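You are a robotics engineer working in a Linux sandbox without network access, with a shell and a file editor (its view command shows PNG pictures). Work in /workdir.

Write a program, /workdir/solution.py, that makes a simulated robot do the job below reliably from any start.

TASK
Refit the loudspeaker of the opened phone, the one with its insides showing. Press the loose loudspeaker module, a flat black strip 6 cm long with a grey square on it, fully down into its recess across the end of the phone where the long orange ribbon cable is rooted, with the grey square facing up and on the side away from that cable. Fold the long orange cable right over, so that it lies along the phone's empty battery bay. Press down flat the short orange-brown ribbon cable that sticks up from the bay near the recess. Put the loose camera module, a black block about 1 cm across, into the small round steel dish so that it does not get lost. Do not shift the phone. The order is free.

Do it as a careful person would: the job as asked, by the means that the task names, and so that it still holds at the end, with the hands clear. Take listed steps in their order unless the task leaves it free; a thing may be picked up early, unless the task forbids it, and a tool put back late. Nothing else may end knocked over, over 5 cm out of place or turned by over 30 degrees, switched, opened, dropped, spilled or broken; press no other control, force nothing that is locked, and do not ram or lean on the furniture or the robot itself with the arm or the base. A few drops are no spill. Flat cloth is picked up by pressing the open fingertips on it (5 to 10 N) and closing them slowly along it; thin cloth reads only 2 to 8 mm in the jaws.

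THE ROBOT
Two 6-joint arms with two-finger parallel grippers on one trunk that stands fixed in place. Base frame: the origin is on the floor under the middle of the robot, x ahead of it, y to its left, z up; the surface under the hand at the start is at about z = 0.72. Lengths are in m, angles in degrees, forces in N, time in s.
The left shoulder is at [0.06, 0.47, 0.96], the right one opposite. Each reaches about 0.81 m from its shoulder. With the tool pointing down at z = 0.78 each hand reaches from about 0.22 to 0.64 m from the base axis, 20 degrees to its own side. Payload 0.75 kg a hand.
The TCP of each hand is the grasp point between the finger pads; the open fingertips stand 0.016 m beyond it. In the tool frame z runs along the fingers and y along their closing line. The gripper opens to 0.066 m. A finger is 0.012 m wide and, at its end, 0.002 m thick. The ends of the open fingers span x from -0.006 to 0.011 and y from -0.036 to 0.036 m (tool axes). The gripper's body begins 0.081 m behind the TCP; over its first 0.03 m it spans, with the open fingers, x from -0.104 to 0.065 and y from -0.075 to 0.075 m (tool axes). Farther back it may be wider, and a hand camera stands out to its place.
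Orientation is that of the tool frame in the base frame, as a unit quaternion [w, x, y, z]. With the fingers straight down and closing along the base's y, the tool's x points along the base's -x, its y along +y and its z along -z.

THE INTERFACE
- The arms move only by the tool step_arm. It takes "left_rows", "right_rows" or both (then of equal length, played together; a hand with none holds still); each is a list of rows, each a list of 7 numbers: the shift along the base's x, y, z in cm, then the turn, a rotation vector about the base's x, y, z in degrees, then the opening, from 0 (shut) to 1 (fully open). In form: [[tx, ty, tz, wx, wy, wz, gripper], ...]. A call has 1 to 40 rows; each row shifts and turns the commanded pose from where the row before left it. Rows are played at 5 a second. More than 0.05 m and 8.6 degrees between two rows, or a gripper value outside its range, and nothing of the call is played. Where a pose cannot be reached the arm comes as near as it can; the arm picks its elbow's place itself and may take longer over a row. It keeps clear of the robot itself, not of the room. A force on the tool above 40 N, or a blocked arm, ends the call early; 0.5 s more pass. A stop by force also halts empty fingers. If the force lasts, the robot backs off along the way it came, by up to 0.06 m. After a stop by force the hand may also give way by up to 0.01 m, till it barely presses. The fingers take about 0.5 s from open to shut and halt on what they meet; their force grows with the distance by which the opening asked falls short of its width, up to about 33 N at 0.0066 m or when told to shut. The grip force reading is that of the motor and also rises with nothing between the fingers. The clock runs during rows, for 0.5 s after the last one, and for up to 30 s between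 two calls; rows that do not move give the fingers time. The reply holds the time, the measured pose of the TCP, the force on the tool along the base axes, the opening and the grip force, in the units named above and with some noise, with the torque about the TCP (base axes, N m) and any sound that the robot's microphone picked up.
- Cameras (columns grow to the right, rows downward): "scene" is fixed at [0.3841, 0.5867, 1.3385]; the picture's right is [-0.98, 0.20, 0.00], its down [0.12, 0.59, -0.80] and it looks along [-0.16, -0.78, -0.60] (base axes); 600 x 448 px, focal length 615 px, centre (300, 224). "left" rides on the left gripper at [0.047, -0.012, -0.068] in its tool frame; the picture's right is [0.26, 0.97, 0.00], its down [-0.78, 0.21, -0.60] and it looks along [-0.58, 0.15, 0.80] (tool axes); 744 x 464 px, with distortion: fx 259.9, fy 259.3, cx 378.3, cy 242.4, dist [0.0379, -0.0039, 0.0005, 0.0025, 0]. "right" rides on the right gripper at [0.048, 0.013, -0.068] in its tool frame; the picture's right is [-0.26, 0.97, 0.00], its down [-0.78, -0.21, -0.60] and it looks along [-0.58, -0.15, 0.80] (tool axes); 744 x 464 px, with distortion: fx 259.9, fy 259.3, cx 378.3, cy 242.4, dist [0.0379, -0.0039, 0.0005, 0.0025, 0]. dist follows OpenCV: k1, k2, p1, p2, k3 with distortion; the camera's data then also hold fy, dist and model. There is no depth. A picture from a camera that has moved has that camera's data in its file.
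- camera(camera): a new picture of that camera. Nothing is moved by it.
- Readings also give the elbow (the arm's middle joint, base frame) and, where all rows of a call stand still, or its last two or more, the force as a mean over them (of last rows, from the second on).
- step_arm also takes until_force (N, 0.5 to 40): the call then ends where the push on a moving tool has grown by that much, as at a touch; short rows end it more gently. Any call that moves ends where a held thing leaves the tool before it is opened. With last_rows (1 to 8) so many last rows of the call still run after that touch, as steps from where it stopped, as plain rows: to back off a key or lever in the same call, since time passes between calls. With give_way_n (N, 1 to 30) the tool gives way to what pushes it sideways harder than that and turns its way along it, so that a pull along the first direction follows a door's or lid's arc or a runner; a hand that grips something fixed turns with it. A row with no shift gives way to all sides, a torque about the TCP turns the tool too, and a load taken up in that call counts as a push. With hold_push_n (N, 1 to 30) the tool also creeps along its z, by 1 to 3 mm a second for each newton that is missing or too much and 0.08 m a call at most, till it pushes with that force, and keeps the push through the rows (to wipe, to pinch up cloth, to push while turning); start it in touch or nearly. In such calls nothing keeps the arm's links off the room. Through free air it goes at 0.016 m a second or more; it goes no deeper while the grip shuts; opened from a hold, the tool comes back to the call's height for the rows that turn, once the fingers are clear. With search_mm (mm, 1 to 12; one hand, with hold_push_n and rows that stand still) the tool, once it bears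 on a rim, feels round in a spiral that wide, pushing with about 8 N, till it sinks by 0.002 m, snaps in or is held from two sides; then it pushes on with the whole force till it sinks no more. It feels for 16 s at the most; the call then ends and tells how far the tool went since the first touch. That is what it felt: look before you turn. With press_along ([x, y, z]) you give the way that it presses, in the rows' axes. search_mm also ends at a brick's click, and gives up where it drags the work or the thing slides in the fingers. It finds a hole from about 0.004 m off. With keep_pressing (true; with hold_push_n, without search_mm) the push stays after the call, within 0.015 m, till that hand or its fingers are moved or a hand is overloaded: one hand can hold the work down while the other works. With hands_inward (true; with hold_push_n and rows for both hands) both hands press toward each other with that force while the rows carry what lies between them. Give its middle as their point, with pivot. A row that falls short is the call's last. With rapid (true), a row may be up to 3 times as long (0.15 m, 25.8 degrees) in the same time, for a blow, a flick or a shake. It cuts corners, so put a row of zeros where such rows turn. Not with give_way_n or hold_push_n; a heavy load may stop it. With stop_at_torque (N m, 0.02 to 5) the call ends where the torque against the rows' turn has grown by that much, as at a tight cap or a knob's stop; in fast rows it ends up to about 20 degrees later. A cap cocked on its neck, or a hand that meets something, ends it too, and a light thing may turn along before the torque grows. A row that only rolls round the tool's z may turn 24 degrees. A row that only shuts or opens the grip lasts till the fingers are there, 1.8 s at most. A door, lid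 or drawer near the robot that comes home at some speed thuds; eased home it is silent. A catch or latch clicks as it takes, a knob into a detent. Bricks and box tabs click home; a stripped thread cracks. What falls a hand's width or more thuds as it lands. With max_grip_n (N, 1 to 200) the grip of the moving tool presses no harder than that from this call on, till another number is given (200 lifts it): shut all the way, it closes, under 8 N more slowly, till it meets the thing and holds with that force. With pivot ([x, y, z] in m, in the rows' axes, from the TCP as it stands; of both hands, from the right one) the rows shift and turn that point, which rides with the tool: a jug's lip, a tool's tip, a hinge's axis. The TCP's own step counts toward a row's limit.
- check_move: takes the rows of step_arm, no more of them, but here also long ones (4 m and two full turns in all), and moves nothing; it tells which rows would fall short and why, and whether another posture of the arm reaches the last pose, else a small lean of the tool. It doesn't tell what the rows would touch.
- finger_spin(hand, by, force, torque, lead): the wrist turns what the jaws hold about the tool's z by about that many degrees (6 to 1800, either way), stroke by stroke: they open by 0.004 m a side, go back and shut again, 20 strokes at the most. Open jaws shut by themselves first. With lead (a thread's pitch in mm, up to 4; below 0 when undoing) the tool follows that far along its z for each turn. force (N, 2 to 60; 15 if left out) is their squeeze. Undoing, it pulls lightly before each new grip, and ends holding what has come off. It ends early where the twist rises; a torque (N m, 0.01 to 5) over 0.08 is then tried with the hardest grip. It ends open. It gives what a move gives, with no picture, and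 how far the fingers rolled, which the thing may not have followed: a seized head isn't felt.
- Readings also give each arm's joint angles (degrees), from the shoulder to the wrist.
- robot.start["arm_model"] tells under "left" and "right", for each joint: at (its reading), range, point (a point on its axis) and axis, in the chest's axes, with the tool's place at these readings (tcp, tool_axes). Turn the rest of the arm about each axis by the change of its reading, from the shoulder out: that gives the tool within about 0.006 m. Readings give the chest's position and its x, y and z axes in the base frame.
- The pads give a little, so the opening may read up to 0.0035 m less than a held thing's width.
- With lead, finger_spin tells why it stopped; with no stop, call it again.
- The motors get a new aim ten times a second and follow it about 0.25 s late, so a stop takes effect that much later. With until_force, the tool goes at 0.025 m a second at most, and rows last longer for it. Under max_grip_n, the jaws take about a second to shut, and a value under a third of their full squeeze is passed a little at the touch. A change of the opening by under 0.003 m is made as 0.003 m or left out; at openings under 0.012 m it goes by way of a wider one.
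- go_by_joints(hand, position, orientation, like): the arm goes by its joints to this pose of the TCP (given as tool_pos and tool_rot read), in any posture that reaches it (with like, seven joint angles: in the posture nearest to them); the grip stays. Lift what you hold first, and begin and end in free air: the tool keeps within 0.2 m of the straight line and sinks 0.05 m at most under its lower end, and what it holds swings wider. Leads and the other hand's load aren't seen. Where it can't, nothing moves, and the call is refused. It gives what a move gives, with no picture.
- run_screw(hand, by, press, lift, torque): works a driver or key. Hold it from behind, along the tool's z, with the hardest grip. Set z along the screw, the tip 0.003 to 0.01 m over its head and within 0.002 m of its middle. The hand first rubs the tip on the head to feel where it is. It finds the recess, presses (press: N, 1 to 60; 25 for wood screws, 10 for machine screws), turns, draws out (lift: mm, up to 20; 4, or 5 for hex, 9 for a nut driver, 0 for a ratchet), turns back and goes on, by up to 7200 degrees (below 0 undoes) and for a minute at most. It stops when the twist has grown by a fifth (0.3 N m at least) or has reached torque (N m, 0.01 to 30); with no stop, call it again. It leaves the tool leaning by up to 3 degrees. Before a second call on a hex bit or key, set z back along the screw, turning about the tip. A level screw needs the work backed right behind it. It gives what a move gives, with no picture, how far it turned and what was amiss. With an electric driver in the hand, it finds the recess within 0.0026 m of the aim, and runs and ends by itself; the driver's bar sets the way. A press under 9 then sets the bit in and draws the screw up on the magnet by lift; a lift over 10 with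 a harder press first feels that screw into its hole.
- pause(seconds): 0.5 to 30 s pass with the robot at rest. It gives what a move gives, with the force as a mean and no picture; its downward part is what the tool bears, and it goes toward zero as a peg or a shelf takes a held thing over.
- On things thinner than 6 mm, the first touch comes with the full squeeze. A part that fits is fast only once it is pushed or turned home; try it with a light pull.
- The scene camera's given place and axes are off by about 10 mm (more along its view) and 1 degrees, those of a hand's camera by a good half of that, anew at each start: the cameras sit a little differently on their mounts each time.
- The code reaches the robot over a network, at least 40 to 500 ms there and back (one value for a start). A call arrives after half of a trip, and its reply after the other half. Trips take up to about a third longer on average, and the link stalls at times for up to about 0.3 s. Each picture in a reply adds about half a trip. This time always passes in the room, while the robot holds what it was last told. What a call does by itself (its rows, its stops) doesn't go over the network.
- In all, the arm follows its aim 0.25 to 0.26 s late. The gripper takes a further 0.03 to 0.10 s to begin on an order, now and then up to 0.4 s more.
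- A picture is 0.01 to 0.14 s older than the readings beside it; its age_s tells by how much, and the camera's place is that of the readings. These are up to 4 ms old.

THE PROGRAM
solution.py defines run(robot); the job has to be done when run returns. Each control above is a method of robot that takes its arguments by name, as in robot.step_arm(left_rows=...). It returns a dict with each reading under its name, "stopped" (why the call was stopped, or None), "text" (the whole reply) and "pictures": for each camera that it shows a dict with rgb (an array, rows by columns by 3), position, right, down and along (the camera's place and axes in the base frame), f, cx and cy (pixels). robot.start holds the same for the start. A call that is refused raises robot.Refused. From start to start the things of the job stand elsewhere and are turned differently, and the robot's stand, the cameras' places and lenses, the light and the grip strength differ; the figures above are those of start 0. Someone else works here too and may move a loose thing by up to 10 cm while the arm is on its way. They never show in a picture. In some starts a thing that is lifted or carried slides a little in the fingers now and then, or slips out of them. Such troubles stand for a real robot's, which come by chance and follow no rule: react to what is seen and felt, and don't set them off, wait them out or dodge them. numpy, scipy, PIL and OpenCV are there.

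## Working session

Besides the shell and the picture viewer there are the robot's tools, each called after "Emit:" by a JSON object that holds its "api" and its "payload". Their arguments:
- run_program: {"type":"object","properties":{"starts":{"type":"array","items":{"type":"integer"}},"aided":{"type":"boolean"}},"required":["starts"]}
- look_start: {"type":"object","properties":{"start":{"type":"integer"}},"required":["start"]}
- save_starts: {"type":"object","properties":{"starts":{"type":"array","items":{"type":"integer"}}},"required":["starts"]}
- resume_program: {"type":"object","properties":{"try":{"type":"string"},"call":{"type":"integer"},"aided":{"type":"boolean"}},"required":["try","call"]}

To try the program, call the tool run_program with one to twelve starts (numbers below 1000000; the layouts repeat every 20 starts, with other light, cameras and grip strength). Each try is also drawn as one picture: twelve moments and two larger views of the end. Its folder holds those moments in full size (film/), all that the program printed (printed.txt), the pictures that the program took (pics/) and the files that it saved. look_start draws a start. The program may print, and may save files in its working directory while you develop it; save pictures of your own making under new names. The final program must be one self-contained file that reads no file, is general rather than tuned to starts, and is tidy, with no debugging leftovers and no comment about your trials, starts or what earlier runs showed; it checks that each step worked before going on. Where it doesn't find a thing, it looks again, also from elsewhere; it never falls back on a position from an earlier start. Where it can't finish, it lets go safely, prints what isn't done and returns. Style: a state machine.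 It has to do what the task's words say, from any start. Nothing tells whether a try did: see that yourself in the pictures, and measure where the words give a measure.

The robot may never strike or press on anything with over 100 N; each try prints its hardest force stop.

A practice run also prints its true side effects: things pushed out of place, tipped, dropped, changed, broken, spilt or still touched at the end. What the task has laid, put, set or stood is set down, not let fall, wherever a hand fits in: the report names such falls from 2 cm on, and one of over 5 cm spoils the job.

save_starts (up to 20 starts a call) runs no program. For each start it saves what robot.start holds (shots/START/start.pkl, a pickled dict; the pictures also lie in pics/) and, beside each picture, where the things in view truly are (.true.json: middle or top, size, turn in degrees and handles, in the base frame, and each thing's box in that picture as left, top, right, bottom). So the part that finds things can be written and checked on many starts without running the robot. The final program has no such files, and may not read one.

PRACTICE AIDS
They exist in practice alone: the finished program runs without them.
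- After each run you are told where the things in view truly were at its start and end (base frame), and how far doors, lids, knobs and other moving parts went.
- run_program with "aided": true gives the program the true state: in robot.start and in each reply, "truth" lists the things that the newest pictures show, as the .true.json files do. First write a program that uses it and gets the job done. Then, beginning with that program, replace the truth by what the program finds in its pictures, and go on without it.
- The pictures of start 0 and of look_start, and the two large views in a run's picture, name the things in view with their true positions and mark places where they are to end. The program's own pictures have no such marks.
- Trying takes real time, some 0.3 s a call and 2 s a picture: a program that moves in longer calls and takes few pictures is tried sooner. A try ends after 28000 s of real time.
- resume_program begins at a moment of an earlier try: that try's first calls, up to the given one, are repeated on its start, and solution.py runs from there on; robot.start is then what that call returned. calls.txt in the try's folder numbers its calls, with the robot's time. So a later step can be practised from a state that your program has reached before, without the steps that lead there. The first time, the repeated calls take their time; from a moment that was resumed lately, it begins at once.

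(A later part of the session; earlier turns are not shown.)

```bash
cd /workdir && cat src/25_things.py src/30_arm.py
```

```text
# ---------------------------------------------------------------- things

def box(x0, x1, y0, y1):
    return [(x0, y0), (x1, y0), (x1, y1), (x0, y1)]


class Shape(Edges):
    """A thing's look: anticlockwise outlines in mm, each with its height and +1 if it is bright inside, -1 if dark.

    The thing's frame has its origin on the surface that it lies on.
    """

    def __init__(self, name, outlines, cell, turns, contrast, tan=0.0, solid=False, slack=0.4 * MM, least=1.1):
        self.name, self.cell, self.turns, self.contrast, self.tan = name, cell, turns, contrast, tan
        self.outlines, self.slack, self.least, lines = outlines, slack, least, []
        for corners, height, inside in outlines:
            corners = np.array([(x, y, height) for x, y in corners]) * MM
            ends = np.roll(corners, -1, 0) if len(corners) > 2 else corners[1:]
            lines += [(a, b, inside * np.cross(Z, b - a)) for a, b in zip(corners, ends)]
        super().__init__(lines, cell)
        self.tops, self.height = self.points.copy(), np.median(self.points[:, 2])
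        self.walls = np.zeros(len(self.points), bool)
        self.walls[:len(Edges(lines[:len(outlines[0][0])], cell).points)] = solid

    def image(self, view):
        """Brightness, mixed with how much the colour is that of the table."""
        return self.tan * view.tan + (1 - self.tan) * np.minimum(view.grey / view.table_level, 1.1)

    def slopes(self, view, grid):
        """Rise of the image along the grid's axes, capped at the thing's contrast, and where the view tells it."""
        image = blurred(self.image(view), max(0.5 * grid.cell / view.cell, 0.3))
        image, clear = view.from_above(grid, image, view.clear())
        slope = np.nan_to_num(np.stack(np.gradient(blurred(image, 0.8)))) * 4 / self.contrast
        weight = cv2.erode((np.nan_to_num(clear) > 0.99).astype(np.float32), disc(5)) * view.detail(grid.points())
        return slope / np.maximum(np.hypot(*slope), 1) * weight, weight

    def search(self, views, centre, span, count=4):
        """The likeliest level poses at the centre's height and within `span` of it, each with its score."""
        grid = Grid(Pose(t=centre + Z * self.height), span[0], span[1], self.cell)
        slope, weight = map(sum, zip(*(self.slopes(view, grid) for view in views)))
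        slope = (slope / (weight + 0.05 * weight.max() + 1e-9)).astype(np.float32)
        half = int(np.hypot(*self.tops[:, :2].T).max() / self.cell) + 2
        best, best_yaw = np.zeros_like(weight), np.zeros_like(weight)
        for yaw in np.arange(self.turns) * 2 * np.pi / self.turns:
            R = turn(Z * yaw)
            cells = tuple(np.round(self.tops @ R.T / self.cell).astype(int).T[:2] + half)
            score = 0
            for part, rise in zip(slope, (self.brighter @ R.T).T):
                kernel = np.zeros((2 * half + 1,) * 2, np.float32)
                np.add.at(kernel, cells, rise / len(rise))
                score = score + cv2.filter2D(part, -1, kernel, borderType=cv2.BORDER_CONSTANT)
            best_yaw[score > best] = yaw
            best = np.maximum(best, score)
        poses = []
        while len(poses) < count and best.max() > 0.2:
            cell = np.unravel_index(best.argmax(), best.shape)
            poses.append((Pose.flat(*grid.at(cell)[:2], best_yaw[cell], centre[2]), best.max()))
            cv2.circle(best, (int(cell[1]), int(cell[0])), max(half // 3, 5), 0, -1)
        return poses

    def fit(self, view, guess, spread, reach=2 * MM):
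        """Refine a pose on one view; gives it with the shares of the edges that are in view and that fit."""
        image, clear, step = self.image(view), view.clear(), np.zeros(6)
        eye = guess.inv() @ view.pose.t
        self.points = self.tops.copy()
        self.points[self.walls & (((eye - self.tops) * self.brighter).sum(1) > 0), 2] = 0
        scale = view.focal[0] / np.linalg.norm(eye)
        wide = np.clip(reach * scale, 2, 9)
        for pixels in (wide, max(wide / 2, 2), 2):
            misfit, found, visible = self.find(view, image, guess.moved(step).inv() @ view.pose, round(pixels),
                                               0.2 * self.contrast, clear)
            if found.sum() < 8:
                return guess, visible.mean(), 0.0
            step = solve(lambda s: misfit(guess.moved(s).inv() @ view.pose), step, 3 * np.array(spread), 0.4)
        pose = guess.moved(step)
        close = np.abs(misfit(pose.inv() @ view.pose)) < max(0.9, self.slack * scale)
        return pose, visible.mean(), close.sum() / max(visible.sum(), 1)

    def locate(self, views, centre, span):
        """The thing's pose as these views show it, or None."""
        best, best_merit = None, self.least
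        for guess, score in self.search(views, np.array(centre), span):
            near = sorted(views, key=lambda view: -view.detail(guess.t))
            fits = [fit for fit in (self.fit(view, guess, LYING) for view in near) if fit[1] > 0.55][:3]
            if fits and score + np.median([fit[2] for fit in fits]) > best_merit:
                best, best_merit = max(fits, key=lambda fit: fit[2])[0], score + np.median([fit[2] for fit in fits])
        return best


LYING = [4 * MM, 4 * MM, 0.2 * MM, 0.001, 0.001, 0.15]      # how far a fit may move a thing that lies on the table

# The phone's frame is that of the seated loudspeaker: x runs from its grey square to the long cable, y along the phone.
PHONE = Shape("phone", [
    (box(-24.2, -5.4, -8.6, 6.5), 1.5, 1),      # pad in the recess
    (box(9.7, 16.2, 22.8, 81.4), 1.5, -1),      # dark strips in the battery bay
    (box(-20.8, -14.8, 83.7, 94.8), 1.5, -1),
    (box(20.2, 25.6, 22.6, 34.6), 1.5, -1),
    (box(20.5, 25.6, 68.7, 86.3), 1.5, -1),
    (box(-12.9, -6.2, 102.1, 120.9), 5.1, 1),   # shields on the main board
    (box(-3.3, 9.9, 107.2, 121.3), 5.1, 1),
    (box(-2.5, 5.1, 99.3, 105.6), 4.8, 1),
    (box(11.9, 24.5, 101.2, 122.9), 4.9, 1),
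    (box(-29.6, -13.5, 115.6, 121.8), 5.1, 1),
    ([(-24, -13.8), (28, -13.8)], 6.5, -1),     # rim of the recess
    ([(-32.8, 9), (-32.8, -5)], 6.6, -1),
], cell=2 * MM, turns=120, contrast=0.35)
SPEAKER_OUTLINE = [(-29.8, -7.5), (-26.5, -10.5), (19.8, -10.5), (21.3, -8.1), (27.8, -8), (29.5, -5.6), (29.8, 3.9),
                   (21.3, 10.5), (-29.8, 10.5)]
GREY_SQUARE = [(-24, -8.6), (-7.9, -8.6), (-5.4, -6), (-5.4, 6.5), (-24, 6.5)]
SPEAKER = Shape("loudspeaker", [(SPEAKER_OUTLINE, 2.8, -1), (GREY_SQUARE, 3.2, 1)],
                cell=1.5 * MM, turns=72, contrast=0.35, solid=True)
MODULE_OUTLINE = [(3.9, -3.9), (3.9, 3.9), (-3.8, 3.9), (-3.8, 2.5), (-7.5, 4.3), (-7.3, 0.3), (-3.9, -2.7), (-3.9, -3.9)]
MODULE = Shape("camera module", [(MODULE_OUTLINE, 3.3, -1)], cell=1 * MM, turns=24, contrast=0.9, tan=0.5, solid=True, least=0.95)
DISH = Shape("dish", [([(35 * np.cos(a), 35 * np.sin(a)) for a in np.arange(36) * np.pi / 18], 16.0, -1)],
             cell=2 * MM, turns=1, contrast=0.6, tan=1.0, slack=1.2 * MM)


class Cable:
    """A ribbon hinged on the phone. Its angle counts from lying flat along the bay."""

    def __init__(self, name, root, hinge_yaw, skew, length, width):
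        self.name, self.skew, self.length, self.width = name, skew, length, width
        self.hinge = Pose(turn(Z * hinge_yaw), np.array(root) * MM)

    def point(self, distance, angle):
        """A point of the ribbon's middle line, in the phone's frame."""
        return self.hinge @ np.multiply.outer(distance, (self.skew, np.cos(angle), np.sin(angle)))

    def angle(self, views, phone):
        """The angle at which the ribbon's outer part best covers the orange in these views."""
        angles, scores = np.radians(np.arange(-4, 150)), []
        distances = np.linspace(0.45, 0.9, 12) * self.length
        line = np.array([self.point(distances, angle) for angle in angles])
        across = np.array([-0.8, -0.3, 0, 0.3, 0.8])[:, None, None, None] * self.width * X
        for view in views:
            pixels = view.project(phone @ (line + across))
            orange = np.where(sample(view.clear(), pixels) > 0.99, np.clip(sample(view.red, pixels) / 0.25, 0, 1), np.nan)
            scores.append(np.nan_to_num(orange[1:4].mean(0) - orange[[0, 4]].mean(0) / 2, nan=0.15).mean(1))
        score = np.mean(scores, 0)
        return angles[score.argmax()], score.max()


LONG_CABLE = Cable("long cable", (28.8, 12, 7), np.radians(9.5), 0.15, 88 * MM, 8 * MM)
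SHORT_CABLE = Cable("short cable", (-22, 13, 3), 0, 0, 36 * MM, 10 * MM)

# ---------------------------------------------------------------- arms

JOINTS = [0, 1, 3, 4, 5, 6]                             # the readings that belong to real joints
TIP_CORNER = 6.3 * MM                                   # from the middle of a finger's end to where it touches
WRIST_BACK = 0.216                                      # from the fingertips to the wrist's centre
STIFFNESS = np.array([150, 200, 340, 90, 90, 22])       # N m per radian
FRICTION = np.radians([0.15, 1.3, 0.35, 0.25, 0.35, 0.25])  # how far each joint trails its command
JITTER = np.radians([0.1, 0.25, 0.4, 0.15, 0.3, 0.2])   # scatter of where each joint comes to rest
SPARE = np.radians([4, 3, 20, 4, 4, 12])                # kept from each joint's limits
BODY_FRONT, BODY_TOP = 0.187, 0.92                      # the platform that the arms stand on
HAND_CORNERS = np.array([(x, y, z) for x, y in ((-0.107, -0.03), (-0.107, 0.03), (0.075, -0.04), (0.075, 0.04), (0, -0.08), (0, 0.08))
                         for z in (-0.1, -0.17)])
OFFSET_SPREAD = np.r_[np.radians([0.5, 0.5, 0.5, 4, 4, 6, 0.4, 0.4]), [4 * MM] * 3, [1 * MM] * 3]


def stance(point, heading, lean):
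    """Fingertip pose with a level closing line and the lowest part of the fingers' ends at this point.

    At heading 0 the camera is on the far side of the hand; a positive lean swings the fingers its way.
    """
    R = turn(Z * heading) @ turn(-Y * lean) @ np.diag([1, -1, -1])
    ahead = TIP_HALF_WIDTH * np.clip(lean / 0.4, -0.8, 0.8)
    return Pose(R, np.add(point, turn(Z * heading) @ (ahead, 0, TIP_CORNER * abs(np.sin(lean)))))


class Arm:
    """One arm, steered by the true pose of its fingertips in spite of friction and false readings."""

    def __init__(self, robot, side):
        self.robot, self.side = robot, side
        self.sign = 1 if side == "left" else -1
        model, chest = robot.start["arm_model"][side], np.array(robot.start["chest position"])
        self.zero, self.limits = np.radians(model["at"])[JOINTS], np.radians(model["range"])[JOINTS]
        self.pivots, self.axes = np.array(model["point"])[JOINTS] + chest, unit(model["axis"])[JOINTS]
        self.shoulder, self.rest = self.pivots[1], stance((0.36, 0.32 * self.sign, 1.0), np.pi, 0)
        tool_axes = Rotation.from_matrix(np.array(model["tool_axes"]).T).as_matrix()
        self.tool = Pose(tool_axes, chest + model["tcp"])
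        self.offsets = np.zeros(14)     # six joints, tilt and shift of the arm's foot, shift of the fingers
        self._take(robot.start)
        self.given_mount = self.mount = self._read_tip().inv() @ given_place(robot.start["pictures"][side])
        self.command, self.grip = self.joints.copy(), self.opening
        self.trail = np.stack([np.zeros(6), FRICTION], 1)
        self.trail_doubt = np.array([np.diag([np.radians(1.5), f / 4]) ** 2 for f in FRICTION])

    # -- kinematics

    def forward(self, joints):
        """Fingertip pose and Jacobian for these joint angles."""
        chain, axes, pivots = Pose(), [], []
        for axis, pivot, angle in zip(self.axes, self.pivots, joints - self.zero):
            axes.append(chain.R @ axis)
            pivots.append(chain @ pivot)
            R = turn(axis * angle)
            chain = chain @ Pose(R, pivot - R @ pivot)
        tip = chain @ self.tool @ TIP
        return tip, np.vstack([np.cross(axes, tip.t - pivots).T, np.transpose(axes)])

    def inverse(self, tip, seed):
        """Joint angles near `seed` that give this fingertip pose, or None."""
        joints = np.array(seed)
        for _ in range(40):
            pose, J = self.forward(joints)
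            error = pose.step_to(tip)
            if np.abs(error).max() < 1e-5:
                return joints
            step = np.linalg.solve(J.T @ J + 1e-6 * np.eye(6), J.T @ error)
            joints += step * min(1, 0.3 / np.abs(step).max())
        return None

    def _corrections(self, offsets):
        tilt = turn((*offsets[6:8], 0))
        return Pose(tilt, self.shoulder - tilt @ self.shoulder + offsets[8:11]), Pose(t=offsets[11:])

    def modelled(self, joints, offsets=None):
        """The true pose of the fingertips at these joint readings."""
        offsets = self.offsets if offsets is None else offsets
        foot, fingers = self._corrections(offsets)
        return foot @ self.forward(joints + offsets[:6])[0] @ fingers

    @property
    def tip(self):
        return self.modelled(self.joints)

    def joints_for(self, tip, seed=None):
        """The joint readings at which the fingertips truly have this pose, or None."""
        foot, fingers = self._corrections(self.offsets)
        if seed is None:
            reach = tip.t - self.shoulder
            swing = np.arctan2(-self.sign * reach[1], reach[0])
            seed = np.array([swing, 0.4, 1.5, 0, 1.1, wrapped(swing + np.pi + self.sign * tip.yaw)])
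        joints = self.inverse(foot.inv() @ tip @ fingers.inv(), seed + self.offsets[:6])
        return None if joints is None else wrapped(joints - self.offsets[:6])

    def reaches(self, tip):
        """The joint readings for this pose if it is within easy reach and clear of the robot's body, else None."""
        if np.linalg.norm(tip @ (-Z * WRIST_BACK) - self.shoulder) > 0.63:
            return None
        joints = self.joints_for(tip)
        if joints is None:
            return None
        spare = np.minimum(joints - self.limits[:, 0], self.limits[:, 1] - joints)
        corners = self.forward(joints)[0] @ HAND_CORNERS
        clear = (corners[:, 0] > BODY_FRONT) | (corners[:, 2] > BODY_TOP)
        clear &= (tip @ HAND_CORNERS)[:, 2] > TABLE + 0.028
        return joints if (spare > SPARE).all() and clear.all() else None

    # -- readings

    def _read_tip(self):
        w, x, y, z = self.reply[self.side + "_tool_rot"]
        return Pose(Rotation.from_quat([x, y, z, w]).as_matrix(), self.reply[self.side + "_tool_pos"]) @ TIP

    def _take(self, reply):
        self.reply = reply
        coarse = np.radians(reply[self.side + "_joint angles"])[JOINTS]
        fine = self.inverse(self._read_tip(), coarse)
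        self.joints = coarse if fine is None else fine
        self.opening = reply[self.side + "_gripper_width"]
        self.force = np.array(reply[self.side + "_ft_force"])

    def photograph(self):
        picture = self.robot.camera(camera=self.side)["pictures"][self.side]
        joints = self.inverse(given_place(picture) @ self.given_mount.inv(), self.joints)
        if joints is not None:
            self.joints = joints
        view = View(picture, self, self.joints)
        view.pose = self.tip @ self.mount
        return view

    # -- motion

    def _play(self, commands, **options):
        """Send the motors through these joint commands, one row each or more where the step is long."""
        rows, before = [], self.forward(self.command)[0] @ TIP.inv()
        for command in commands:
            after = self.forward(command)[0] @ TIP.inv()
            step = before.step_to(after)
            parts = int(max(np.linalg.norm(step[:3]) / 0.048, np.linalg.norm(step[3:]) / 0.145)) + 1
            row = [*(step[:3] * 100 / parts), *np.degrees(step[3:] / parts), np.clip(self.grip / FULL_OPENING, 0, 1)]
            rows += [[float(value) for value in row]] * parts
            before = after
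        self.command = commands[-1]
        for first in range(0, len(rows), 40):
            self._take(self.robot.step_arm(**{self.side + "_rows": rows[first:first + 40]}, **options))
            if self.reply["stopped"]:
                self.command = self.joints - self.trail[:, 0]
                raise Failed(f"the {self.side} arm was stopped: {self.reply['stopped']}")

    def _learn_trail(self, goal, way, travel):
        """Update each joint's sag and friction from how far it missed its goal."""
        for k in np.flatnonzero(np.abs(way) > 0.5):
            row, doubt = np.array([1, -way[k]]), self.trail_doubt[k]
            doubt += np.diag([np.radians(0.02) + 0.02 * travel, FRICTION[k] * (0.02 + 0.2 * min(travel, 1))]) ** 2
            gain = doubt @ row / (row @ doubt @ row + JITTER[k] ** 2)
            self.trail[k] += gain * (self.joints[k] - goal[k])
            self.trail[k, 1] = np.clip(self.trail[k, 1], 0.3 * FRICTION[k], 2 * FRICTION[k])
            doubt -= np.outer(gain, row @ doubt)

    def _path(self, tips, pace):
        """Joint goals, one a row, that take the fingertips along straight lines through these poses."""
        goals, place = [self.joints], self.tip.t
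        for tip in tips:
            first, last = goals[-1], self.joints_for(tip)
            if last is None:
                raise Failed(f"the {self.side} arm cannot reach {tip.t.round(3)}")
            count = int(max(np.linalg.norm(tip.t - place) / pace, np.abs(last - first).max() / min(8 * pace, 0.13))) + 1
            for share in np.arange(1, count) / count:
                between = first + share * (last - first)
                straight = self.joints_for(Pose(self.modelled(between).R, place + share * (tip.t - place)), between)
                goals.append(between if straight is None else straight)
            goals.append(last)
            place = tip.t
        return goals

    def follow(self, tips, pace=0.02, free=True):
        """Move the fingertips through these poses, `pace` a row, pushing each joint through its friction."""
        goals = self._path(tips, pace)
        sag, friction = self.trail.T
        way, anchor, commands = np.zeros(6), goals[0], []
        for goal in goals[1:]:
            moving = np.abs(goal - anchor) > np.radians(0.025)
            way, anchor = np.where(moving, np.sign(goal - anchor), way), np.where(moving, goal, anchor)
            commands.append(goal - sag + way * friction)
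        eased = goals[-1] - sag + way * friction * (1, 0.3, 0.7, 1, 1, 1)
        self._play(commands + [commands[-1]] * 2 + [eased] * free)
        if free:
            self._learn_trail(goals[-1], way, np.linalg.norm((goals[-1] - goals[0])[:5]))

    def go(self, tip, pace=0.02, within=2 * MM):
        """Move to this pose and correct until the fingertips rest within that distance of it, sideways."""
        self.follow([tip], pace)
        for _ in range(24):
            error = self.tip.step_to(tip)
            aside = np.linalg.norm(error[:2])
            if abs(error[2]) > max(within, 1.3 * MM) or aside > 4 * MM:
                self.follow([tip], pace)
            elif aside > within or abs(error[5]) * 0.03 > 0.5 * within:
                self._nudge(error)
            else:
                print('      go', _, (error[:3] * 1000).round(1), np.degrees(error[3:]).round(1))
                return
        print('      go FAILED', (error[:3] * 1000).round(1), np.degrees(error[3:]).round(1))

    def _nudge(self, error):
        """Take out most of a small error: sideways with the wrist, whose joints stick least, in height with the shoulder."""
        J, share = self.forward(self.joints)[1], np.array([0.2, 0, 0, 1, 1, 1])
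        step = 0.6 * share * (np.linalg.pinv(J[[0, 1, 5]] * share) @ error[[0, 1, 5]])
        step[1] = 0.5 * error[2] / J[2, 1]
        self._play([self.command + step])

    def touch_down(self, tip):
        """Lower the fingertips onto the surface that is expected at this pose, till they sink no farther."""
        self.follow([tip.moved(Z * MM)], 5 * MM, free=False)
        for _ in range(5):
            before = self.tip.t[2]
            self._play([self.command + self._yield(-Z * 2)] * 2)
            print('      sink', ((self.tip.t - tip.t) * 1000).round(1), self.force)
            if before - self.tip.t[2] < 0.25 * MM:
                return

    def relax(self):
        """Stop pushing, and stay put."""
        self._play([self.joints - self.trail[:, 0]])

    def lift_off(self):
        """Leave a surface by the shoulder alone, so that the fingertips do not drag on it."""
        self._play([self.joints - self.trail[:, 0] - np.eye(6)[1] * (self.trail[1, 1] + 0.015)] * 2)

    def _yield(self, force):
        """By how much the joints' commands must lead for the fingertips to exert this force."""
        return self.forward(self.joints)[1][:3].T @ force / STIFFNESS

    def push(self, force):
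        """Add this much to the downward push."""
        self._play([self.command + self._yield(-Z * force)] * 4)
        print('   push', force, self.force, (self.tip.t * 1000).round(1))

    def set_opening(self, width, **options):
        self.grip = width
        self._play([self.command] * 3, **options)


    def park(self):
        """Go to a resting place off to the side, from free air; this also makes the motors' aim known again."""
        tool, self.command = self.rest @ TIP.inv(), self.inverse(self.rest, self.joints_for(self.rest))
        x, y, z, w = Rotation.from_matrix(tool.R).as_quat().tolist()
        self._take(self.robot.go_by_joints(hand=self.side, position=tool.t.tolist(), orientation=[w, x, y, z],
                                           like=np.degrees(np.insert(self.command, 2, 0)).tolist()))


def calibrate(arms, views):
    """Find each camera's mount, then the offsets under which all views agree on the table's grain."""
    own = [[view for view in views if view.arm is arm] for arm in arms]
    for arm, group in zip(arms, own):
        arm.mount = find_mount(group, arm.given_mount)
    pairs = [pair for group in own for pair in itertools.combinations(group, 2)] + list(zip(*own))

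    def cameras(offsets):
        return {view: arm.modelled(view.joints, part) @ arm.mount
                for arm, group, part in zip(arms, own, np.split(offsets, 2)) for view in group}

    def misfit(offsets):
        poses = cameras(offsets)
        return np.concatenate([grain_misfit(a, poses[a], rays, poses[b], twins) for a, b, rays, twins in matches])

    offsets = np.concatenate([arm.offsets for arm in arms])
    for search in (0.04, 0.02, 0.003):
        for view, pose in cameras(offsets).items():
            view.pose = pose
        matches = [(a, b, *match_grain(a, b, search)) for a, b in pairs]
        matches = [match for match in matches if len(match[2])]
        if len(matches) < len(views):
            raise Failed("too little of the table's grain was matched")
        offsets = solve(misfit, offsets, np.tile(OFFSET_SPREAD, 2), rounds=6)
    if np.median(np.abs(misfit(offsets))) > 0.8:
        raise Failed("the views do not agree")
    for view, pose in cameras(offsets).items():
        view.pose = pose
    for arm, part in zip(arms, np.split(offsets, 2)):
        arm.offsets = part
    return np.median(np.abs(misfit(offsets))), [len(m[2]) for m in matches[-6:]]
```

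```bash
cd /workdir && cat src/40_job.py && cat solution.py && cat dev.py && cat build.py
```

```text
# ---------------------------------------------------------------- the job

CLEAR = TABLE + 0.125       # fingertips at this height pass over a standing cable
CARRY = TABLE + 0.026       # things are carried just over the dish's rim, so that a slip is no fall
RIM = 7 * MM                # the phone's rim, over the table
RECESS = 1.5 * MM           # the floor of the recess
DISH_FLOOR = 1.5 * MM
GRIP = 20                   # newtons
HELD = [1.5 * MM] * 3 + [0.04] * 3
SEAT = (0, -1.3 * MM, 0)
NEAR = [2 * MM, 2 * MM, 0.4 * MM, 0.0015, 0.0015, 0.02]
OVER_PHONE = (0, 0.055, 0.03)
BENCH, BENCH_SPAN = (0.44, 0, TABLE), (0.24, 0.34)
LEANS = np.radians(np.arange(-40, 31, 5))
# Fingertips' place (y toward the hand's own side), heading (toward the other side) and lean, in degrees.
SURVEY = [((0.38, 0.10, 0.91), -170, 0), ((0.40, 0.10, 0.89), -90, 10), ((0.42, 0.10, 0.89), 10, 25),
          ((0.50, 0.02, 0.88), 25, 35), ((0.38, -0.02, 0.87), 20, 25), ((0.38, 0.08, 0.86), -25, 0)]
LOOKOUTS = [((0.33, 0.12, 0.93), 0, 20), ((0.46, 0.14, 0.93), -20, 20), ((0.44, 0.02, 0.90), 20, 30)]


def awkward(lean):
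    """Cost of a lean: a little toward the camera's side gives the best view."""
    return abs(lean - 0.1) + max(-lean, 0)


def hover(tip, height=CLEAR):
    """The pose drawn back along the fingers to this height."""
    return tip @ Pose(t=Z * min((height - tip.t[2]) / tip.R[2, 2], 0))


class Job:
    def __init__(self, robot):
        self.arms = [Arm(robot, "left"), Arm(robot, "right")]
        self.arm, self.places, self.bench = None, {}, []

    # -- getting about

    def choose(self, options):
        """Of these (cost, poses, ...) options, the cheapest whose poses one arm reaches without unwinding its wrist."""
        reaches = functools.cache(lambda arm, pose: arm.reaches(pose) if arm.reaches(hover(pose)) is not None else None)
        for option in sorted(options, key=lambda option: option[0]):
            poses = option[1]
            for arm in sorted(self.arms, key=lambda a: max(np.linalg.norm(p.t - a.shoulder) for p in poses)):
                joints = list(itertools.takewhile(lambda q: q is not None, (reaches(arm, pose) for pose in poses)))
                if len(joints) == len(poses) and np.ptp(np.array(joints)[:, 5]) < 1.2 * np.pi:
                    return (arm, *option[1:])
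        return None

    def rise(self):
        """Draw the working hand straight up, then back to a clear height."""
        tip = self.arm.tip
        if tip.t[2] < CLEAR - 0.01:
            lifted = tip.moved(Z * max(CARRY - tip.t[2], 0))
            self.arm.follow([lifted, hover(lifted)], 0.012)

    def use(self, arm):
        """Make this arm the working one, or neither; the other goes out of the way."""
        if self.arm not in (arm, None):
            self.rise()
            self.arm.follow([stance((0.38, 0.1 * self.arm.sign, 0.93), self.arm.tip.yaw, 0), self.arm.rest], 0.04)
        if arm and arm is not self.arm:
            arm.follow([stance((0.38, 0.1 * arm.sign, 0.93), np.pi, 0)], 0.04)
        self.arm = arm

    def come_over(self, arm, tip, opening):
        self.use(arm)
        self.rise()
        arm.grip = opening
        arm.follow([hover(tip)], 0.03)

    # -- looking

    def tour(self, arm, stations):
        views = []
        for (x, y, z), heading, lean in stations:
            self.come_over(arm, stance((x, y * arm.sign, z), -arm.sign * np.radians(heading), np.radians(lean)), FULL_OPENING)
            views.append(arm.photograph())
        return views

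    def find(self, shape):
        """Where the thing was last seen; if that is not known, look for it from above with either hand."""
        for arm in sorted(self.arms, key=lambda arm: arm is not self.arm):
            if self.places.get(shape) is None:
                self.bench = self.tour(arm, LOOKOUTS)
                self.places[shape] = shape.locate(self.bench, BENCH, BENCH_SPAN)
        if self.places[shape] is None:
            raise Failed(f"the {shape.name} is not to be seen")
        return self.places[shape]

    def spot(self, shape):
        """Look at a thing from where the hand is; gives the view, and how far the thing is from where it was."""
        view, was = self.arm.photograph(), self.places[shape]
        pose, visible, agreeing = shape.fit(view, Pose.flat(*was.t[:2], was.yaw), LYING)
        if visible < 0.35 or agreeing < 0.75 or shape is MODULE:
            pose = shape.locate([view], (*was.t[:2], TABLE), (0.14, 0.14))
        self.places[shape] = pose
        if pose is None:
            raise Failed(f"the {shape.name} is not where it was")
        print('   spot', shape.name, (pose.t * 1000).round(1), np.degrees(pose.yaw).round(1), round(visible, 2), round(agreeing, 2))
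        return view, np.linalg.norm(pose.t - was.t)

    def survey(self):
        for arm in self.arms:
            arm.park()
        self.bench = [view for arm in self.arms for view in self.tour(arm, SURVEY)]
        print(calibrate(self.arms, self.bench))
        self.places = {shape: shape.locate(self.bench, BENCH, BENCH_SPAN) for shape in (PHONE, SPEAKER, MODULE, DISH)}

    # -- cables

    def on_phone(self, points, turn_by=0.0, leans=LEANS):
        """Options for taking the fingertips through these points of the phone's frame, closing along its length."""
        phone = self.find(PHONE)
        return [(awkward(lean), [stance(p, phone.yaw + turn_by + flip, lean) for p in phone @ np.array(points)], flip, lean)
                for flip in (0, np.pi) for lean in leans]

    def stroke(self, points, opening):
        """Look at the phone, then sweep the fingertips through these points of its frame."""
        plan = self.choose(self.on_phone([OVER_PHONE, points[0], points[len(points) // 2], points[-1]]))
        if plan is None:
            raise Failed("the cable is out of reach")
        arm, poses, flip, lean = plan
        self.come_over(arm, poses[0], FULL_OPENING)
        if self.spot(PHONE)[1] > 0.01:
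            raise Failed("the phone has been moved")
        phone = self.places[PHONE]
        poses = [stance(point, phone.yaw + flip, lean) for point in phone @ np.array(points)]
        self.come_over(arm, poses[0], opening)
        arm.go(poses[0].moved(Z * 0.02), 0.015, 2 * MM)
        arm.go(poses[0], 0.01, 1.5 * MM)
        arm.follow(poses[1:-1], 5 * MM)
        print('   stroke', arm.side, np.degrees([flip, lean]), (arm.tip.step_to(poses[-2])[:3] * 1000).round(1))
        if not opening:
            arm.touch_down(poses[-1])
            arm.lift_off()
        self.rise()

    def raise_long_cable(self):
        """Straddle the overhanging cable and push its end past upright with the inner face of one finger."""
        points = []
        for angle in np.radians(np.arange(150, 55, -8)):
            below_end = 18 * MM * np.clip((angle - 1.2) / 0.4, 0, 1)
            distance = LONG_CABLE.length - 18 * MM + below_end
            points.append(LONG_CABLE.point(distance, angle) - Z * below_end * 0.8 + Y * FULL_OPENING / 2)
        self.stroke(points, FULL_OPENING)

    def lay_down(self, cable, start):
        """Follow the cable's arc down with the shut fingers."""
        distance = 0.8 * cable.length
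        angles = np.r_[np.arange(start, 6 * MM / distance, -5 * MM / distance), 4 * MM / distance, 0]
        self.stroke([cable.point(distance, angle) for angle in angles], 0)

    def cable_angle(self, cable):
        points = [OVER_PHONE]
        arm, poses, *_ = self.choose(self.on_phone(points))
        self.come_over(arm, poses[0], FULL_OPENING)
        view, _ = self.spot(PHONE)
        angle, score = cable.angle([view], self.places[PHONE])
        print('   angle', cable.name, np.degrees(angle), round(score, 2))
        return angle

    # -- loose things

    def confirm(self, shape):
        """Look again, and make sure that the thing lies where the move was planned for."""
        was = self.places[shape]
        view, shift = self.spot(shape)
        if shift > 0.01 or (shape is not DISH and abs(wrapped(self.places[shape].yaw - was.yaw, np.pi / 2)) > 0.2):
            raise Moved(f"the {shape.name} has been moved")
        return view

    def pick(self, shape, arm, side, lean, width, opening):
        """Grip a thing that lies on the table and lift it a little; gives its pose in the fingertip frame."""
        planned = self.places[shape].yaw

        def grasp():
            place = self.places[shape]
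            return stance((*place.t[:2], TABLE), planned + wrapped(place.yaw - planned, np.pi / 2) + side, lean)

        self.come_over(arm, grasp(), opening)
        self.confirm(shape)
        arm.go(hover(grasp(), TABLE + 0.03), 0.015, 2 * MM)
        self.confirm(shape)
        arm.go(grasp().moved(Z * 7 * MM), 0.008, 0.7 * MM)
        arm.touch_down(grasp())
        arm.relax()
        print('   down', arm.side, np.degrees([side, lean]), (arm.tip.step_to(grasp())[:3] * 1000).round(1))
        arm.photograph()
        arm.set_opening(0, max_grip_n=GRIP)
        print('   gripped', arm.opening, arm.reply[arm.side + '_grip_force'], (arm.tip.step_to(grasp())[:3] * 1000).round(1))
        if abs(arm.opening - width) > 4 * MM:
            raise Failed(f"the fingers closed to {arm.opening / MM:.0f} mm on the {shape.name}")
        place = self.places[shape]
        held = grasp().inv() @ Pose.flat(*place.t[:2], place.yaw)
        arm.follow([arm.tip.moved(Z * (CARRY - TABLE))], 6 * MM)
        print('   lifted', arm.opening)
        return held

    def move_module(self):
        module, dish = self.find(MODULE), self.find(DISH)
        picks = [(awkward(lean) + 0.5 * (k % 2), stance((*module.t[:2], TABLE), module.yaw + k * np.pi / 2, lean), k * np.pi / 2, lean)
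                 for k in range(4) for lean in LEANS]
        drops = [(stance((*dish.t[:2], TABLE), heading, lean), heading, lean)
                 for heading in np.radians(np.arange(0, 360, 30)) for lean in LEANS]
        plan = self.choose([(cost + 0.8 * abs(lean - drop_lean) + 0.05 * abs(wrapped(heading - pick.yaw)), [pick, drop], side, lean, heading, drop_lean)
                            for cost, pick, side, lean in picks for drop, heading, drop_lean in drops if abs(lean - drop_lean) < 0.4])
        if plan is None:
            raise Failed("the camera module is out of reach")
        arm, _, side, lean, heading, drop_lean = plan
        self.pick(MODULE, arm, side, lean, 7.8 * MM, 20 * MM)
        arm.photograph()
        arm.follow([stance((*dish.t[:2], CARRY + 0.01), heading, drop_lean)], 0.012)
        self.spot(DISH)
        dish = self.places[DISH]
        drop = stance((*dish.t[:2], TABLE + DISH_FLOOR), heading, drop_lean)
        arm.go(drop.moved(Z * 0.02), 0.01, 2 * MM)
        arm.follow([drop.moved(Z * 2 * MM)], 4 * MM)
        print('   drop', np.degrees([heading, drop_lean]), (arm.tip.step_to(drop)[:3] * 1000).round(1), arm.opening)
        arm.set_opening(18 * MM)
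        arm.photograph()
        arm.follow([drop.moved(Z * 0.03)], 8 * MM)
        arm.photograph()
        self.come_over(arm, drop, FULL_OPENING)
        self.spot(DISH)

    def in_hand(self, held):
        """The loudspeaker's pose in the fingertip frame, measured anew."""
        view = self.arm.photograph()
        pose, visible, agreeing = SPEAKER.fit(view, self.arm.tip @ held, HELD)
        print('   in hand', (held.inv() @ self.arm.tip.inv() @ pose).t.round(4) * 1000, np.degrees(turn_vector((held.inv() @ self.arm.tip.inv() @ pose).R)).round(1), round(visible, 2), round(agreeing, 2))
        return view, self.arm.tip.inv() @ pose

    def fit_speaker(self, sides=(1, 3)):
        speaker, phone = self.find(SPEAKER), self.find(PHONE)
        plan = self.choose([(awkward(lean), [stance((*speaker.t[:2], TABLE), speaker.yaw + k * np.pi / 2, lean),
                                             stance(phone @ (Z * RIM), phone.yaw + k * np.pi / 2, lean)], k, lean)
                            for k in sides for lean in LEANS])
        if plan is None:
            raise Failed("the loudspeaker is out of reach")
        arm, poses, k, lean = plan
        width = (21 * MM, 59.6 * MM)[k % 2]
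        held = self.pick(SPEAKER, arm, k * np.pi / 2, lean, width, min(width + 0.01, FULL_OPENING))
        _, held = self.in_hand(held)

        def seat(height):
            return Pose.flat(*(self.places[PHONE] @ SEAT)[:2], self.places[PHONE].yaw, self.places[PHONE].t[2] + height) @ held.inv()

        arm.go(seat(CARRY - TABLE), 0.012, 3 * MM)
        view, held = self.in_hand(held)
        self.places[PHONE] = PHONE.fit(view, self.places[PHONE], NEAR)[0]
        print('   phone', (self.places[PHONE].t * 1000).round(1))
        arm.go(seat(RIM + 2 * MM), 0.006, 0.5 * MM)
        view, held = self.in_hand(held)
        self.places[PHONE] = PHONE.fit(view, self.places[PHONE], NEAR)[0]
        print('   phone', (self.places[PHONE].t * 1000).round(1))
        arm.go(seat(RIM + 2 * MM), 0.003, 0.3 * MM)
        view, held = self.in_hand(held)
        self.places[PHONE] = PHONE.fit(view, self.places[PHONE], NEAR)[0]
        print('   release', (self.places[PHONE].inv() @ (arm.tip @ held).t * 1000).round(1))
        arm.set_opening(min(width + 0.006, FULL_OPENING))
        self.seated()
        self.rise()

    def seated(self):
        view = self.arm.photograph()
        phone = PHONE.fit(view, self.places[PHONE], NEAR)[0]
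        pose, visible, agreeing = SPEAKER.fit(view, phone @ Pose(t=np.add(SEAT, Z * 2 * MM)), [2 * MM, 2 * MM, 0.05 * MM, 0.001, 0.001, 0.03])
        rel = phone.inv() @ pose
        print('   seated?', (phone.t * 1000).round(1), (rel.t * 1000).round(1), np.degrees(rel.yaw).round(1), round(visible, 2), round(agreeing, 2))
        self.places[PHONE] = phone

    def press_speaker(self):
        plan = self.choose([(abs(lean), *rest, lean) for _, *rest, lean in self.on_phone([OVER_PHONE, Z * RIM], -np.pi / 2)])
        arm, poses, flip, lean = plan
        flip -= np.pi / 2
        self.come_over(arm, poses[1], FULL_OPENING)
        self.spot(PHONE)

        def top():
            phone = self.places[PHONE]
            return stance(phone @ np.add(SEAT, Z * 5 * MM), phone.yaw + flip, lean)

        def look():
            arm.grip = FULL_OPENING
            arm.go(top().moved(Z * 0.03), 0.015, 3 * MM)
            self.seated()

        def down():
            arm.grip = 0
            arm.go(top().moved(Z * 0.008), 0.015, 1 * MM)
            arm.touch_down(top())

        def drag(way):
            down()
            for k in range(3):
                arm._play([arm.command + np.linalg.solve(arm.forward(arm.joints)[1], np.r_[way * 1.5 * MM, 0, 0, 0])] * 2)
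            print('   dragged', (arm.tip.step_to(top())[:3] * -1000).round(1))
            arm.lift_off()
            look()

        look()
        for way in (Y, -Y, X, -X):
            drag(way)
        down()
        for force in (8, 8, 6):
            arm.push(force)
        arm.relax()
        arm.lift_off()
        look()
        for way in (Y, X):
            drag(way)
        self.rise()
import sys,time; sys.path.insert(0,'/workdir')
from core import *
from dev import *
def run(robot):
    R=Rec(robot)
    try: body(R)
    finally: R.save()
def body(robot):
    J=Job(robot); J.survey()
    J.raise_long_cable()
    J.lay_down(LONG_CABLE,np.radians(100))
    J.lay_down(SHORT_CABLE,np.radians(80))
    J.fit_speaker()
    J.press_speaker()
    J.use(None)
"""dev only: logging proxy"""
import pickle,sys,traceback,numpy as np
np.set_printoptions(suppress=True,linewidth=200)
SHORT={'old loudspeaker module':'spk','phone speaker seat':'seat','wide orange flat cable':'root','wide cable middle':'mid','wide cable plug':'plug','short brown flat cable':'short','front camera module':'mod','steel screw dish':'dish'}
class Rec:
    def __init__(s,robot): s._r=robot; s.start=robot.start; s.Refused=robot.Refused; s.log=[]; s.seen={}
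    def __getattr__(s,name):
        f=getattr(s._r,name)
        def call(**kw):
            r=f(**kw); s.log.append((name,kw,r))
            extra=[l for l in r['text'].split('\n') if not l.startswith(('time_s','left_','right_','chest','taken')) and 'joints allow' not in l]
            if extra or r.get('stopped'): print('   [call %d %s]'%(len(s.log),name),r.get('stopped'),extra)
            s.watch(r)
            return r
        return call
    def watch(s,r):
        out=[]
        for t in r.get('truth') or []:
            k=SHORT.get(t['name'])
            if not k: continue
            val=t['now'] if 'now' in t else (*(t.get('centre') or t['top']),t.get('yaw'),t.get('tilt'))
            if s.seen.get(k)!=val: out.append(f'{k}={val}'); s.seen[k]=val
        if out: print('   [call %d truth]'%len(s.log),' '.join(out))
    def save(s): pickle.dump(dict(start=s.start,log=s.log),open('rec.pkl','wb'))
class Refused(Exception): pass
class End(BaseException): pass
class Replay:
    """feeds a recorded run back to the program"""
    Refused=Refused
    def __init__(s,run): d=pickle.load(open(run+'/rec.pkl','rb')); s.start=d['start']; s.rec=d['log']; s.n=0
    def __getattr__(s,name):
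        if name.startswith('__'): raise AttributeError(name)
        def call(**kw):
            if s.n>=len(s.rec) or s.rec[s.n][0]!=name: raise End(f'replay ends at {s.n}')
            s.n+=1; return s.rec[s.n-1][2]
        return call
import glob
s='\n'.join(open(f).read().rstrip('\n')+'\n' for f in sorted(glob.glob('/workdir/src/*.py')))
open('/workdir/core.py','w').write(s)
```

```bash
cd /workdir && ls runs | tail -30; ls runs/017_start7; cat runs/017_start7/printed.txt | tail -90; cat shots/1/pics/*scene*.true.json | head -120
```

```text
002_start1
003_start7
004_start2
005_start1
006_start6
007_start1
008_start1
009_start0
009_start10
009_start11
009_start12
009_start17
009_start19
009_start2
009_start3
009_start4
009_start8
010_start1
011_start1
012_start1
013_start1
014_start7
015_start7
016_start7
017_start7
calls.txt
film
film.png
pics
printed.txt
rec.pkl
solution.py
      go 3 [ 0.6 -0.  -0.2] [ 0.  -0.1 -0.1]
      sink [-0.6  0.3 -0.2] [-20.8  17.3   5.3]
      sink [-0.5  0.3 -0.3] [-18.8  16.6   8.7]
   down left [270.   5.] [ 0.1  0.  -0.3]
   gripped 0.0583 19.6 [ 0.   0.2 -0.7]
   [call 85 truth] spk=(0.487, 0.052, 0.744, -90.0, 0)
   lifted 0.0583
   in hand [-0.1 -0.3 -0.9] [-0.3 -0.1  0. ] 0.88 1.0
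   [call 87 truth] spk=(0.344, -0.029, 0.749, -92.0, 0)
      go 0 [-1.9  1.  -2.2] [0.3 0.1 0. ]
   in hand [-0.   0.  -0.1] [ 0.3  0.  -0. ] 0.88 0.82
   phone [343.8 -23.6 720.2]
   [call 89 truth] spk=(0.343, -0.03, 0.734, -92.0, 0)
   [call 90 truth] spk=(0.342, -0.03, 0.734, -92.0, 0)
   [call 91 truth] spk=(0.343, -0.03, 0.733, -92.0, 0)
   [call 92 truth] spk=(0.343, -0.03, 0.734, -92.0, 0)
   [call 93 truth] spk=(0.343, -0.03, 0.729, -92.0, 1)
   [call 94 truth] spk=(0.341, -0.028, 0.729, -92.0, 0)
   [call 95 truth] spk=(0.342, -0.028, 0.73, -92.0, 0)
      go 7 [ 0.2 -0.2 -0.1] [ 0.1 -0.   0. ]
   in hand [ 1.5 -2.9  3.7] [-2.5 -3.3 -2.1] 0.87 0.64
   phone [343.8 -23.5 720.1]
   [call 98 truth] spk=(0.342, -0.028, 0.732, -90.0, 5) seat=(0.341, -0.027, 0.722, -92.0, None)
   [call 99 truth] spk=(0.341, -0.026, 0.725, -90.0, 3) seat=(0.342, -0.026, 0.722, -92.0, None)
   [call 100 truth] spk=(0.34, -0.024, 0.725, -90.0, 3) seat=(0.341, -0.025, 0.722, -91.0, None)
   [call 101 truth] spk=(0.34, -0.025, 0.726, -90.0, 3)
   [call 102 truth] spk=(0.341, -0.026, 0.726, -90.0, 3) seat=(0.342, -0.025, 0.722, -91.0, None)
   [call 104 truth] spk=(0.341, -0.025, 0.725, -90.0, 3)
   [call 105 truth] spk=(0.34, -0.025, 0.727, -90.0, 3)
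      go 7 [ 0.2 -0.2 -0.4] [-0.1 -0.1 -0.1]
   in hand [-0.3  0.6 -0.3] [-0.9 -0.6  0.4] 0.87 0.74
   release [-0.7 -2.5  9.1]
   [call 107 truth] spk=(0.34, -0.025, 0.724, -90.0, 0)
   seated? [343.8 -21.  719.3] [-0.5 -1.1  2. ] -3.2 1.0 0.29
   spot phone [343.5 -21.1 720.2] -0.4 1.0 0.88
      go 1 [-0.3  0.8  0.3] [ 0.2  0.  -0.1]
   seated? [343.8 -20.9 720. ] [-2.3 -1.4  2.1] -3.0 1.0 0.36
      go 3 [ 0.9 -0.3  0.4] [-0.4  0.1  0.1]
      sink [-0.4 -0.2  0.3] [-1.4  2.9  6. ]
   [call 121 truth] seat=(0.341, -0.025, 0.722, -91.0, None)
      sink [-1.   0.4  0.3] [-9.5 16.2  9.8]
   [call 124 truth] spk=(0.34, -0.024, 0.724, -90.0, 0) seat=(0.341, -0.024, 0.722, -91.0, None)
   dragged [-1.2  1.5  0.3]
   [call 125 truth] spk=(0.339, -0.023, 0.724, -90.0, 0) seat=(0.341, -0.023, 0.722, -91.0, None)
      go 1 [ 2.6 -0.9 -1.3] [-0.2  0.  -0.2]
   seated? [342.8 -19.  719.5] [ 1.3 -1.2  2.1] -3.7 1.0 0.3
      go 0 [-0.3  0.2 -1. ] [-0.1 -0.  -0.2]
      sink [-0.2  0.   0.7] [  9.9 -15.8   7.4]
      sink [-0.2 -0.   0.7] [  5.7 -10.2  11.2]
   [call 133 truth] seat=(0.341, -0.024, 0.722, -91.0, None)
   [call 135 truth] spk=(0.34, -0.025, 0.724, -90.0, 0) seat=(0.342, -0.025, 0.722, -91.0, None)
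   dragged [ 0.8 -2.   0.7]
   [call 136 truth] seat=(0.342, -0.026, 0.722, -91.0, None)
      go 0 [ 0.8 -0.1  2.5] [-0.1 -0.2 -0.2]
   seated? [343.9 -19.2 718.9] [-2.6 -1.4  2.2] 1.4 1.0 0.51
      go 2 [0.9 0.2 0.9] [ 0.1 -0.2  0.1]
   [call 143 truth] spk=(0.341, -0.026, 0.724, -90.0, 0)
      sink [-0.5 -0.9  1.6] [-9.6 17.   5.6]
   [call 146 truth] spk=(0.342, -0.027, 0.724, -89.0, 0) seat=(0.343, -0.027, 0.722, -91.0, None)
   dragged [ 0.7 -1.3  1.4]
      go 2 [ 0.1  0.7 -2.3] [ 0.1  0.2 -0. ]
   seated? [345.3 -20.6 718.8] [-2.4 -1.8  2.2] 1.3 1.0 0.49
      go 2 [-0.3  0.3 -0.1] [ 0.1 -0.   0.2]
      sink [ 1.1 -0.3  1.4] [-11.2  20.5  10.2]
   dragged [ 1.1 -0.4  1.4]
      go 0 [-0.  -0.9  1.2] [0.  0.1 0. ]
   seated? [345.2 -20.6 718.7] [-2.4 -1.8  2.1] 1.3 1.0 0.51
      go 3 [ 0.3 -0.7 -0.1] [-0.1 -0.2  0.2]
   [call 168 truth] spk=(0.342, -0.028, 0.724, -89.0, 0)
      sink [ 0.3 -0.3  1.7] [-11.7  20.6   6.6]
   push 8 [-6.2 12.1 14.6] [345.5 -22.3 725.2]
   push 8 [ 4.  -8.1 22.8] [345.5 -22.4 725.1]
   push 6 [ 3.1 -5.3 27.9] [345.5 -22.5 725. ]
   [call 172 truth] spk=(0.342, -0.027, 0.724, -89.0, 0)
      go 1 [ 1.2 -1.9  2.2] [-0.4 -0.3 -0.3]
   seated? [345.6 -21.2 718.8] [-2.3 -1.9  2.1] 1.1 1.0 0.5
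      go 4 [ 0.1  0.  -0.6] [0.  0.1 0. ]
   [call 183 truth] spk=(0.343, -0.028, 0.724, -89.0, 0) seat=(0.344, -0.028, 0.722, -91.0, None)
      sink [-0.  -0.2  1.6] [-12.6  22.1   8.5]
   dragged [ 0.2 -0.2  1.7]
   [call 187 truth] spk=(0.343, -0.027, 0.724, -89.0, 0) seat=(0.344, -0.027, 0.722, -91.0, None)
      go 0 [ 0.5 -1.4  1.1] [-0.  -0.1  0.2]
   seated? [345.8 -21.5 718.8] [-2.2 -1.9  2.1] 1.1 1.0 0.5
      go 3 [-0.2  0.5  0.6] [0.1 0.1 0.2]
   [call 195 truth] spk=(0.343, -0.028, 0.724, -89.0, 0) seat=(0.344, -0.028, 0.722, -91.0, None)
      sink [ 0.6 -0.7  1.5] [-11.5  18.9   7.7]
   [call 198 truth] spk=(0.344, -0.028, 0.724, -89.0, 0) seat=(0.345, -0.028, 0.722, -91.0, None)
   dragged [ 2.3 -1.4  1.6]
      go 0 [ 0.  -0.8  0.6] [-0.4 -0.2  0.1]
   seated? [347.3 -21.9 718.9] [-2.1 -1.9  2.1] 1.2 1.0 0.53
{"time_s": 0.0, "things": [{"name": "old loudspeaker module", "centre": [0.487, 0.05, 0.722], "size": [0.021, 0.059, 0.003], "yaw": -90.0, "tilt": 0, "foot_top_z": [0.72, 0.723], "box": [274, 367, 319, 401]}, {"name": "phone speaker seat", "top": [0.342, -0.028, 0.722], "size": [0.023, 0.062], "yaw": -92.0}, {"name": "wide orange flat cable", "centre": [0.375, -0.025, 0.742], "moves": "turns", "axis": [-0.99, -0.13, 0.0], "pivot": [0.371, -0.017, 0.727], "now": 60.0, "shut_open": [0.0, 180.0], "box": [294, 290, 311, 315]}, {"name": "short brown flat cable", "centre": [0.321, -0.002, 0.738], "moves": "turns", "axis": [1.0, -0.03, 0.0], "pivot": [0.345, -0.015, 0.723], "now": 52.0, "shut_open": [0.0, 100.0]}, {"name": "front camera module", "centre": [0.427, 0.03, 0.722], "size": [0.012, 0.008, 0.004], "yaw": -126.0, "tilt": 0, "foot_top_z": [0.72, 0.724], "box": [309, 347, 317, 356]}, {"name": "steel screw dish", "centre": [0.546, -0.02, 0.728], "size":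 [0.072, 0.07, 0.016], "yaw": 23.0, "tilt": 0, "foot_top_z": [0.72, 0.736], "box": [179, 358, 245, 405]}, {"name": "wide cable plug", "centre": [0.389, -0.062, 0.791], "moves": "turns", "axis": [-0.97, -0.2, 0.14], "pivot": [0.385, -0.049, 0.779], "now": -11.0, "shut_open": [-25.0, 1.0], "box": [266, 259, 284, 277]}, {"name": "wide cable middle", "centre": [0.382, -0.042, 0.768], "moves": "turns", "axis": [-0.97, -0.2, 0.14], "pivot": [0.378, -0.034, 0.758], "now": -7.1, "shut_open": [-25.0, 1.0], "box": [282, 273, 297, 293]}, {"name": "old phone battery", "centre": [0.408, -0.116, 0.722], "size": [0.081, 0.058, 0.004], "yaw": -136.0, "tilt": 0, "foot_top_z": [0.72, 0.724], "box": [213, 286, 258, 323]}, {"name": "old phone battery pull tab", "centre": [0.436, -0.144, 0.722], "moves": "turns", "axis": [-0.71, -0.7, 0.0], "pivot": [0.427, -0.138, 0.724], "now": -9.0, "shut_open": [-9.0, 180.0], "box": [196, 300, 213, 311]}, {"name": "old phone battery lead", "centre": [0.43, -0.065, 0.723], "moves": "turns", "axis": [0.7, -0.71, 0.0], "pivot": [0.437, -0.088, 0.723], "now": -0.1, "shut_open": [-10.0, 170.0]}, {"name": "fine tweezer leaf", "centre": [0.335, 0.168, 0.724], "moves": "turns", "axis": [0.0, 0.0, -1.0], "pivot": [0.295, 0.174, 0.724], "now": 8.2, "shut_open": [0.0, 8.0], "box": [423, 336, 474, 378]}, {"name": "fine tweezers", "centre": [0.343, 0.175, 0.724], "size": [0.108, 0.008, 0.001], "yaw": 1.0, "tilt": 90, "foot_top_z": [0.72, 0.728], "box": [436, 336, 475, 384]}, {"name": "opened phone", "centre": [0.346, 0.033, 0.724], "size": [0.151, 0.074, 0.007], "yaw": -92.0, "tilt": 0, "foot_top_z": [0.72, 0.727], "box": [292, 289, 416, 357]}, {"name": "new phone battery lead", "centre": [0.567, -0.201, 0.723], "moves": "turns", "axis": [0.0, 1.0, 0.0], "pivot": [0.578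, -0.18, 0.723], "now": -0.1, "shut_open": [-10.0, 170.0], "box": [87, 334, 102, 340]}, {"name": "precision screwdriver", "centre": [0.389, 0.194, 0.726], "size": [0.109, 0.012, 0.012], "yaw": -37.0, "tilt": 1, "foot_top_z": [0.719, 0.734], "box": [408, 377, 499, 399]}]}
```

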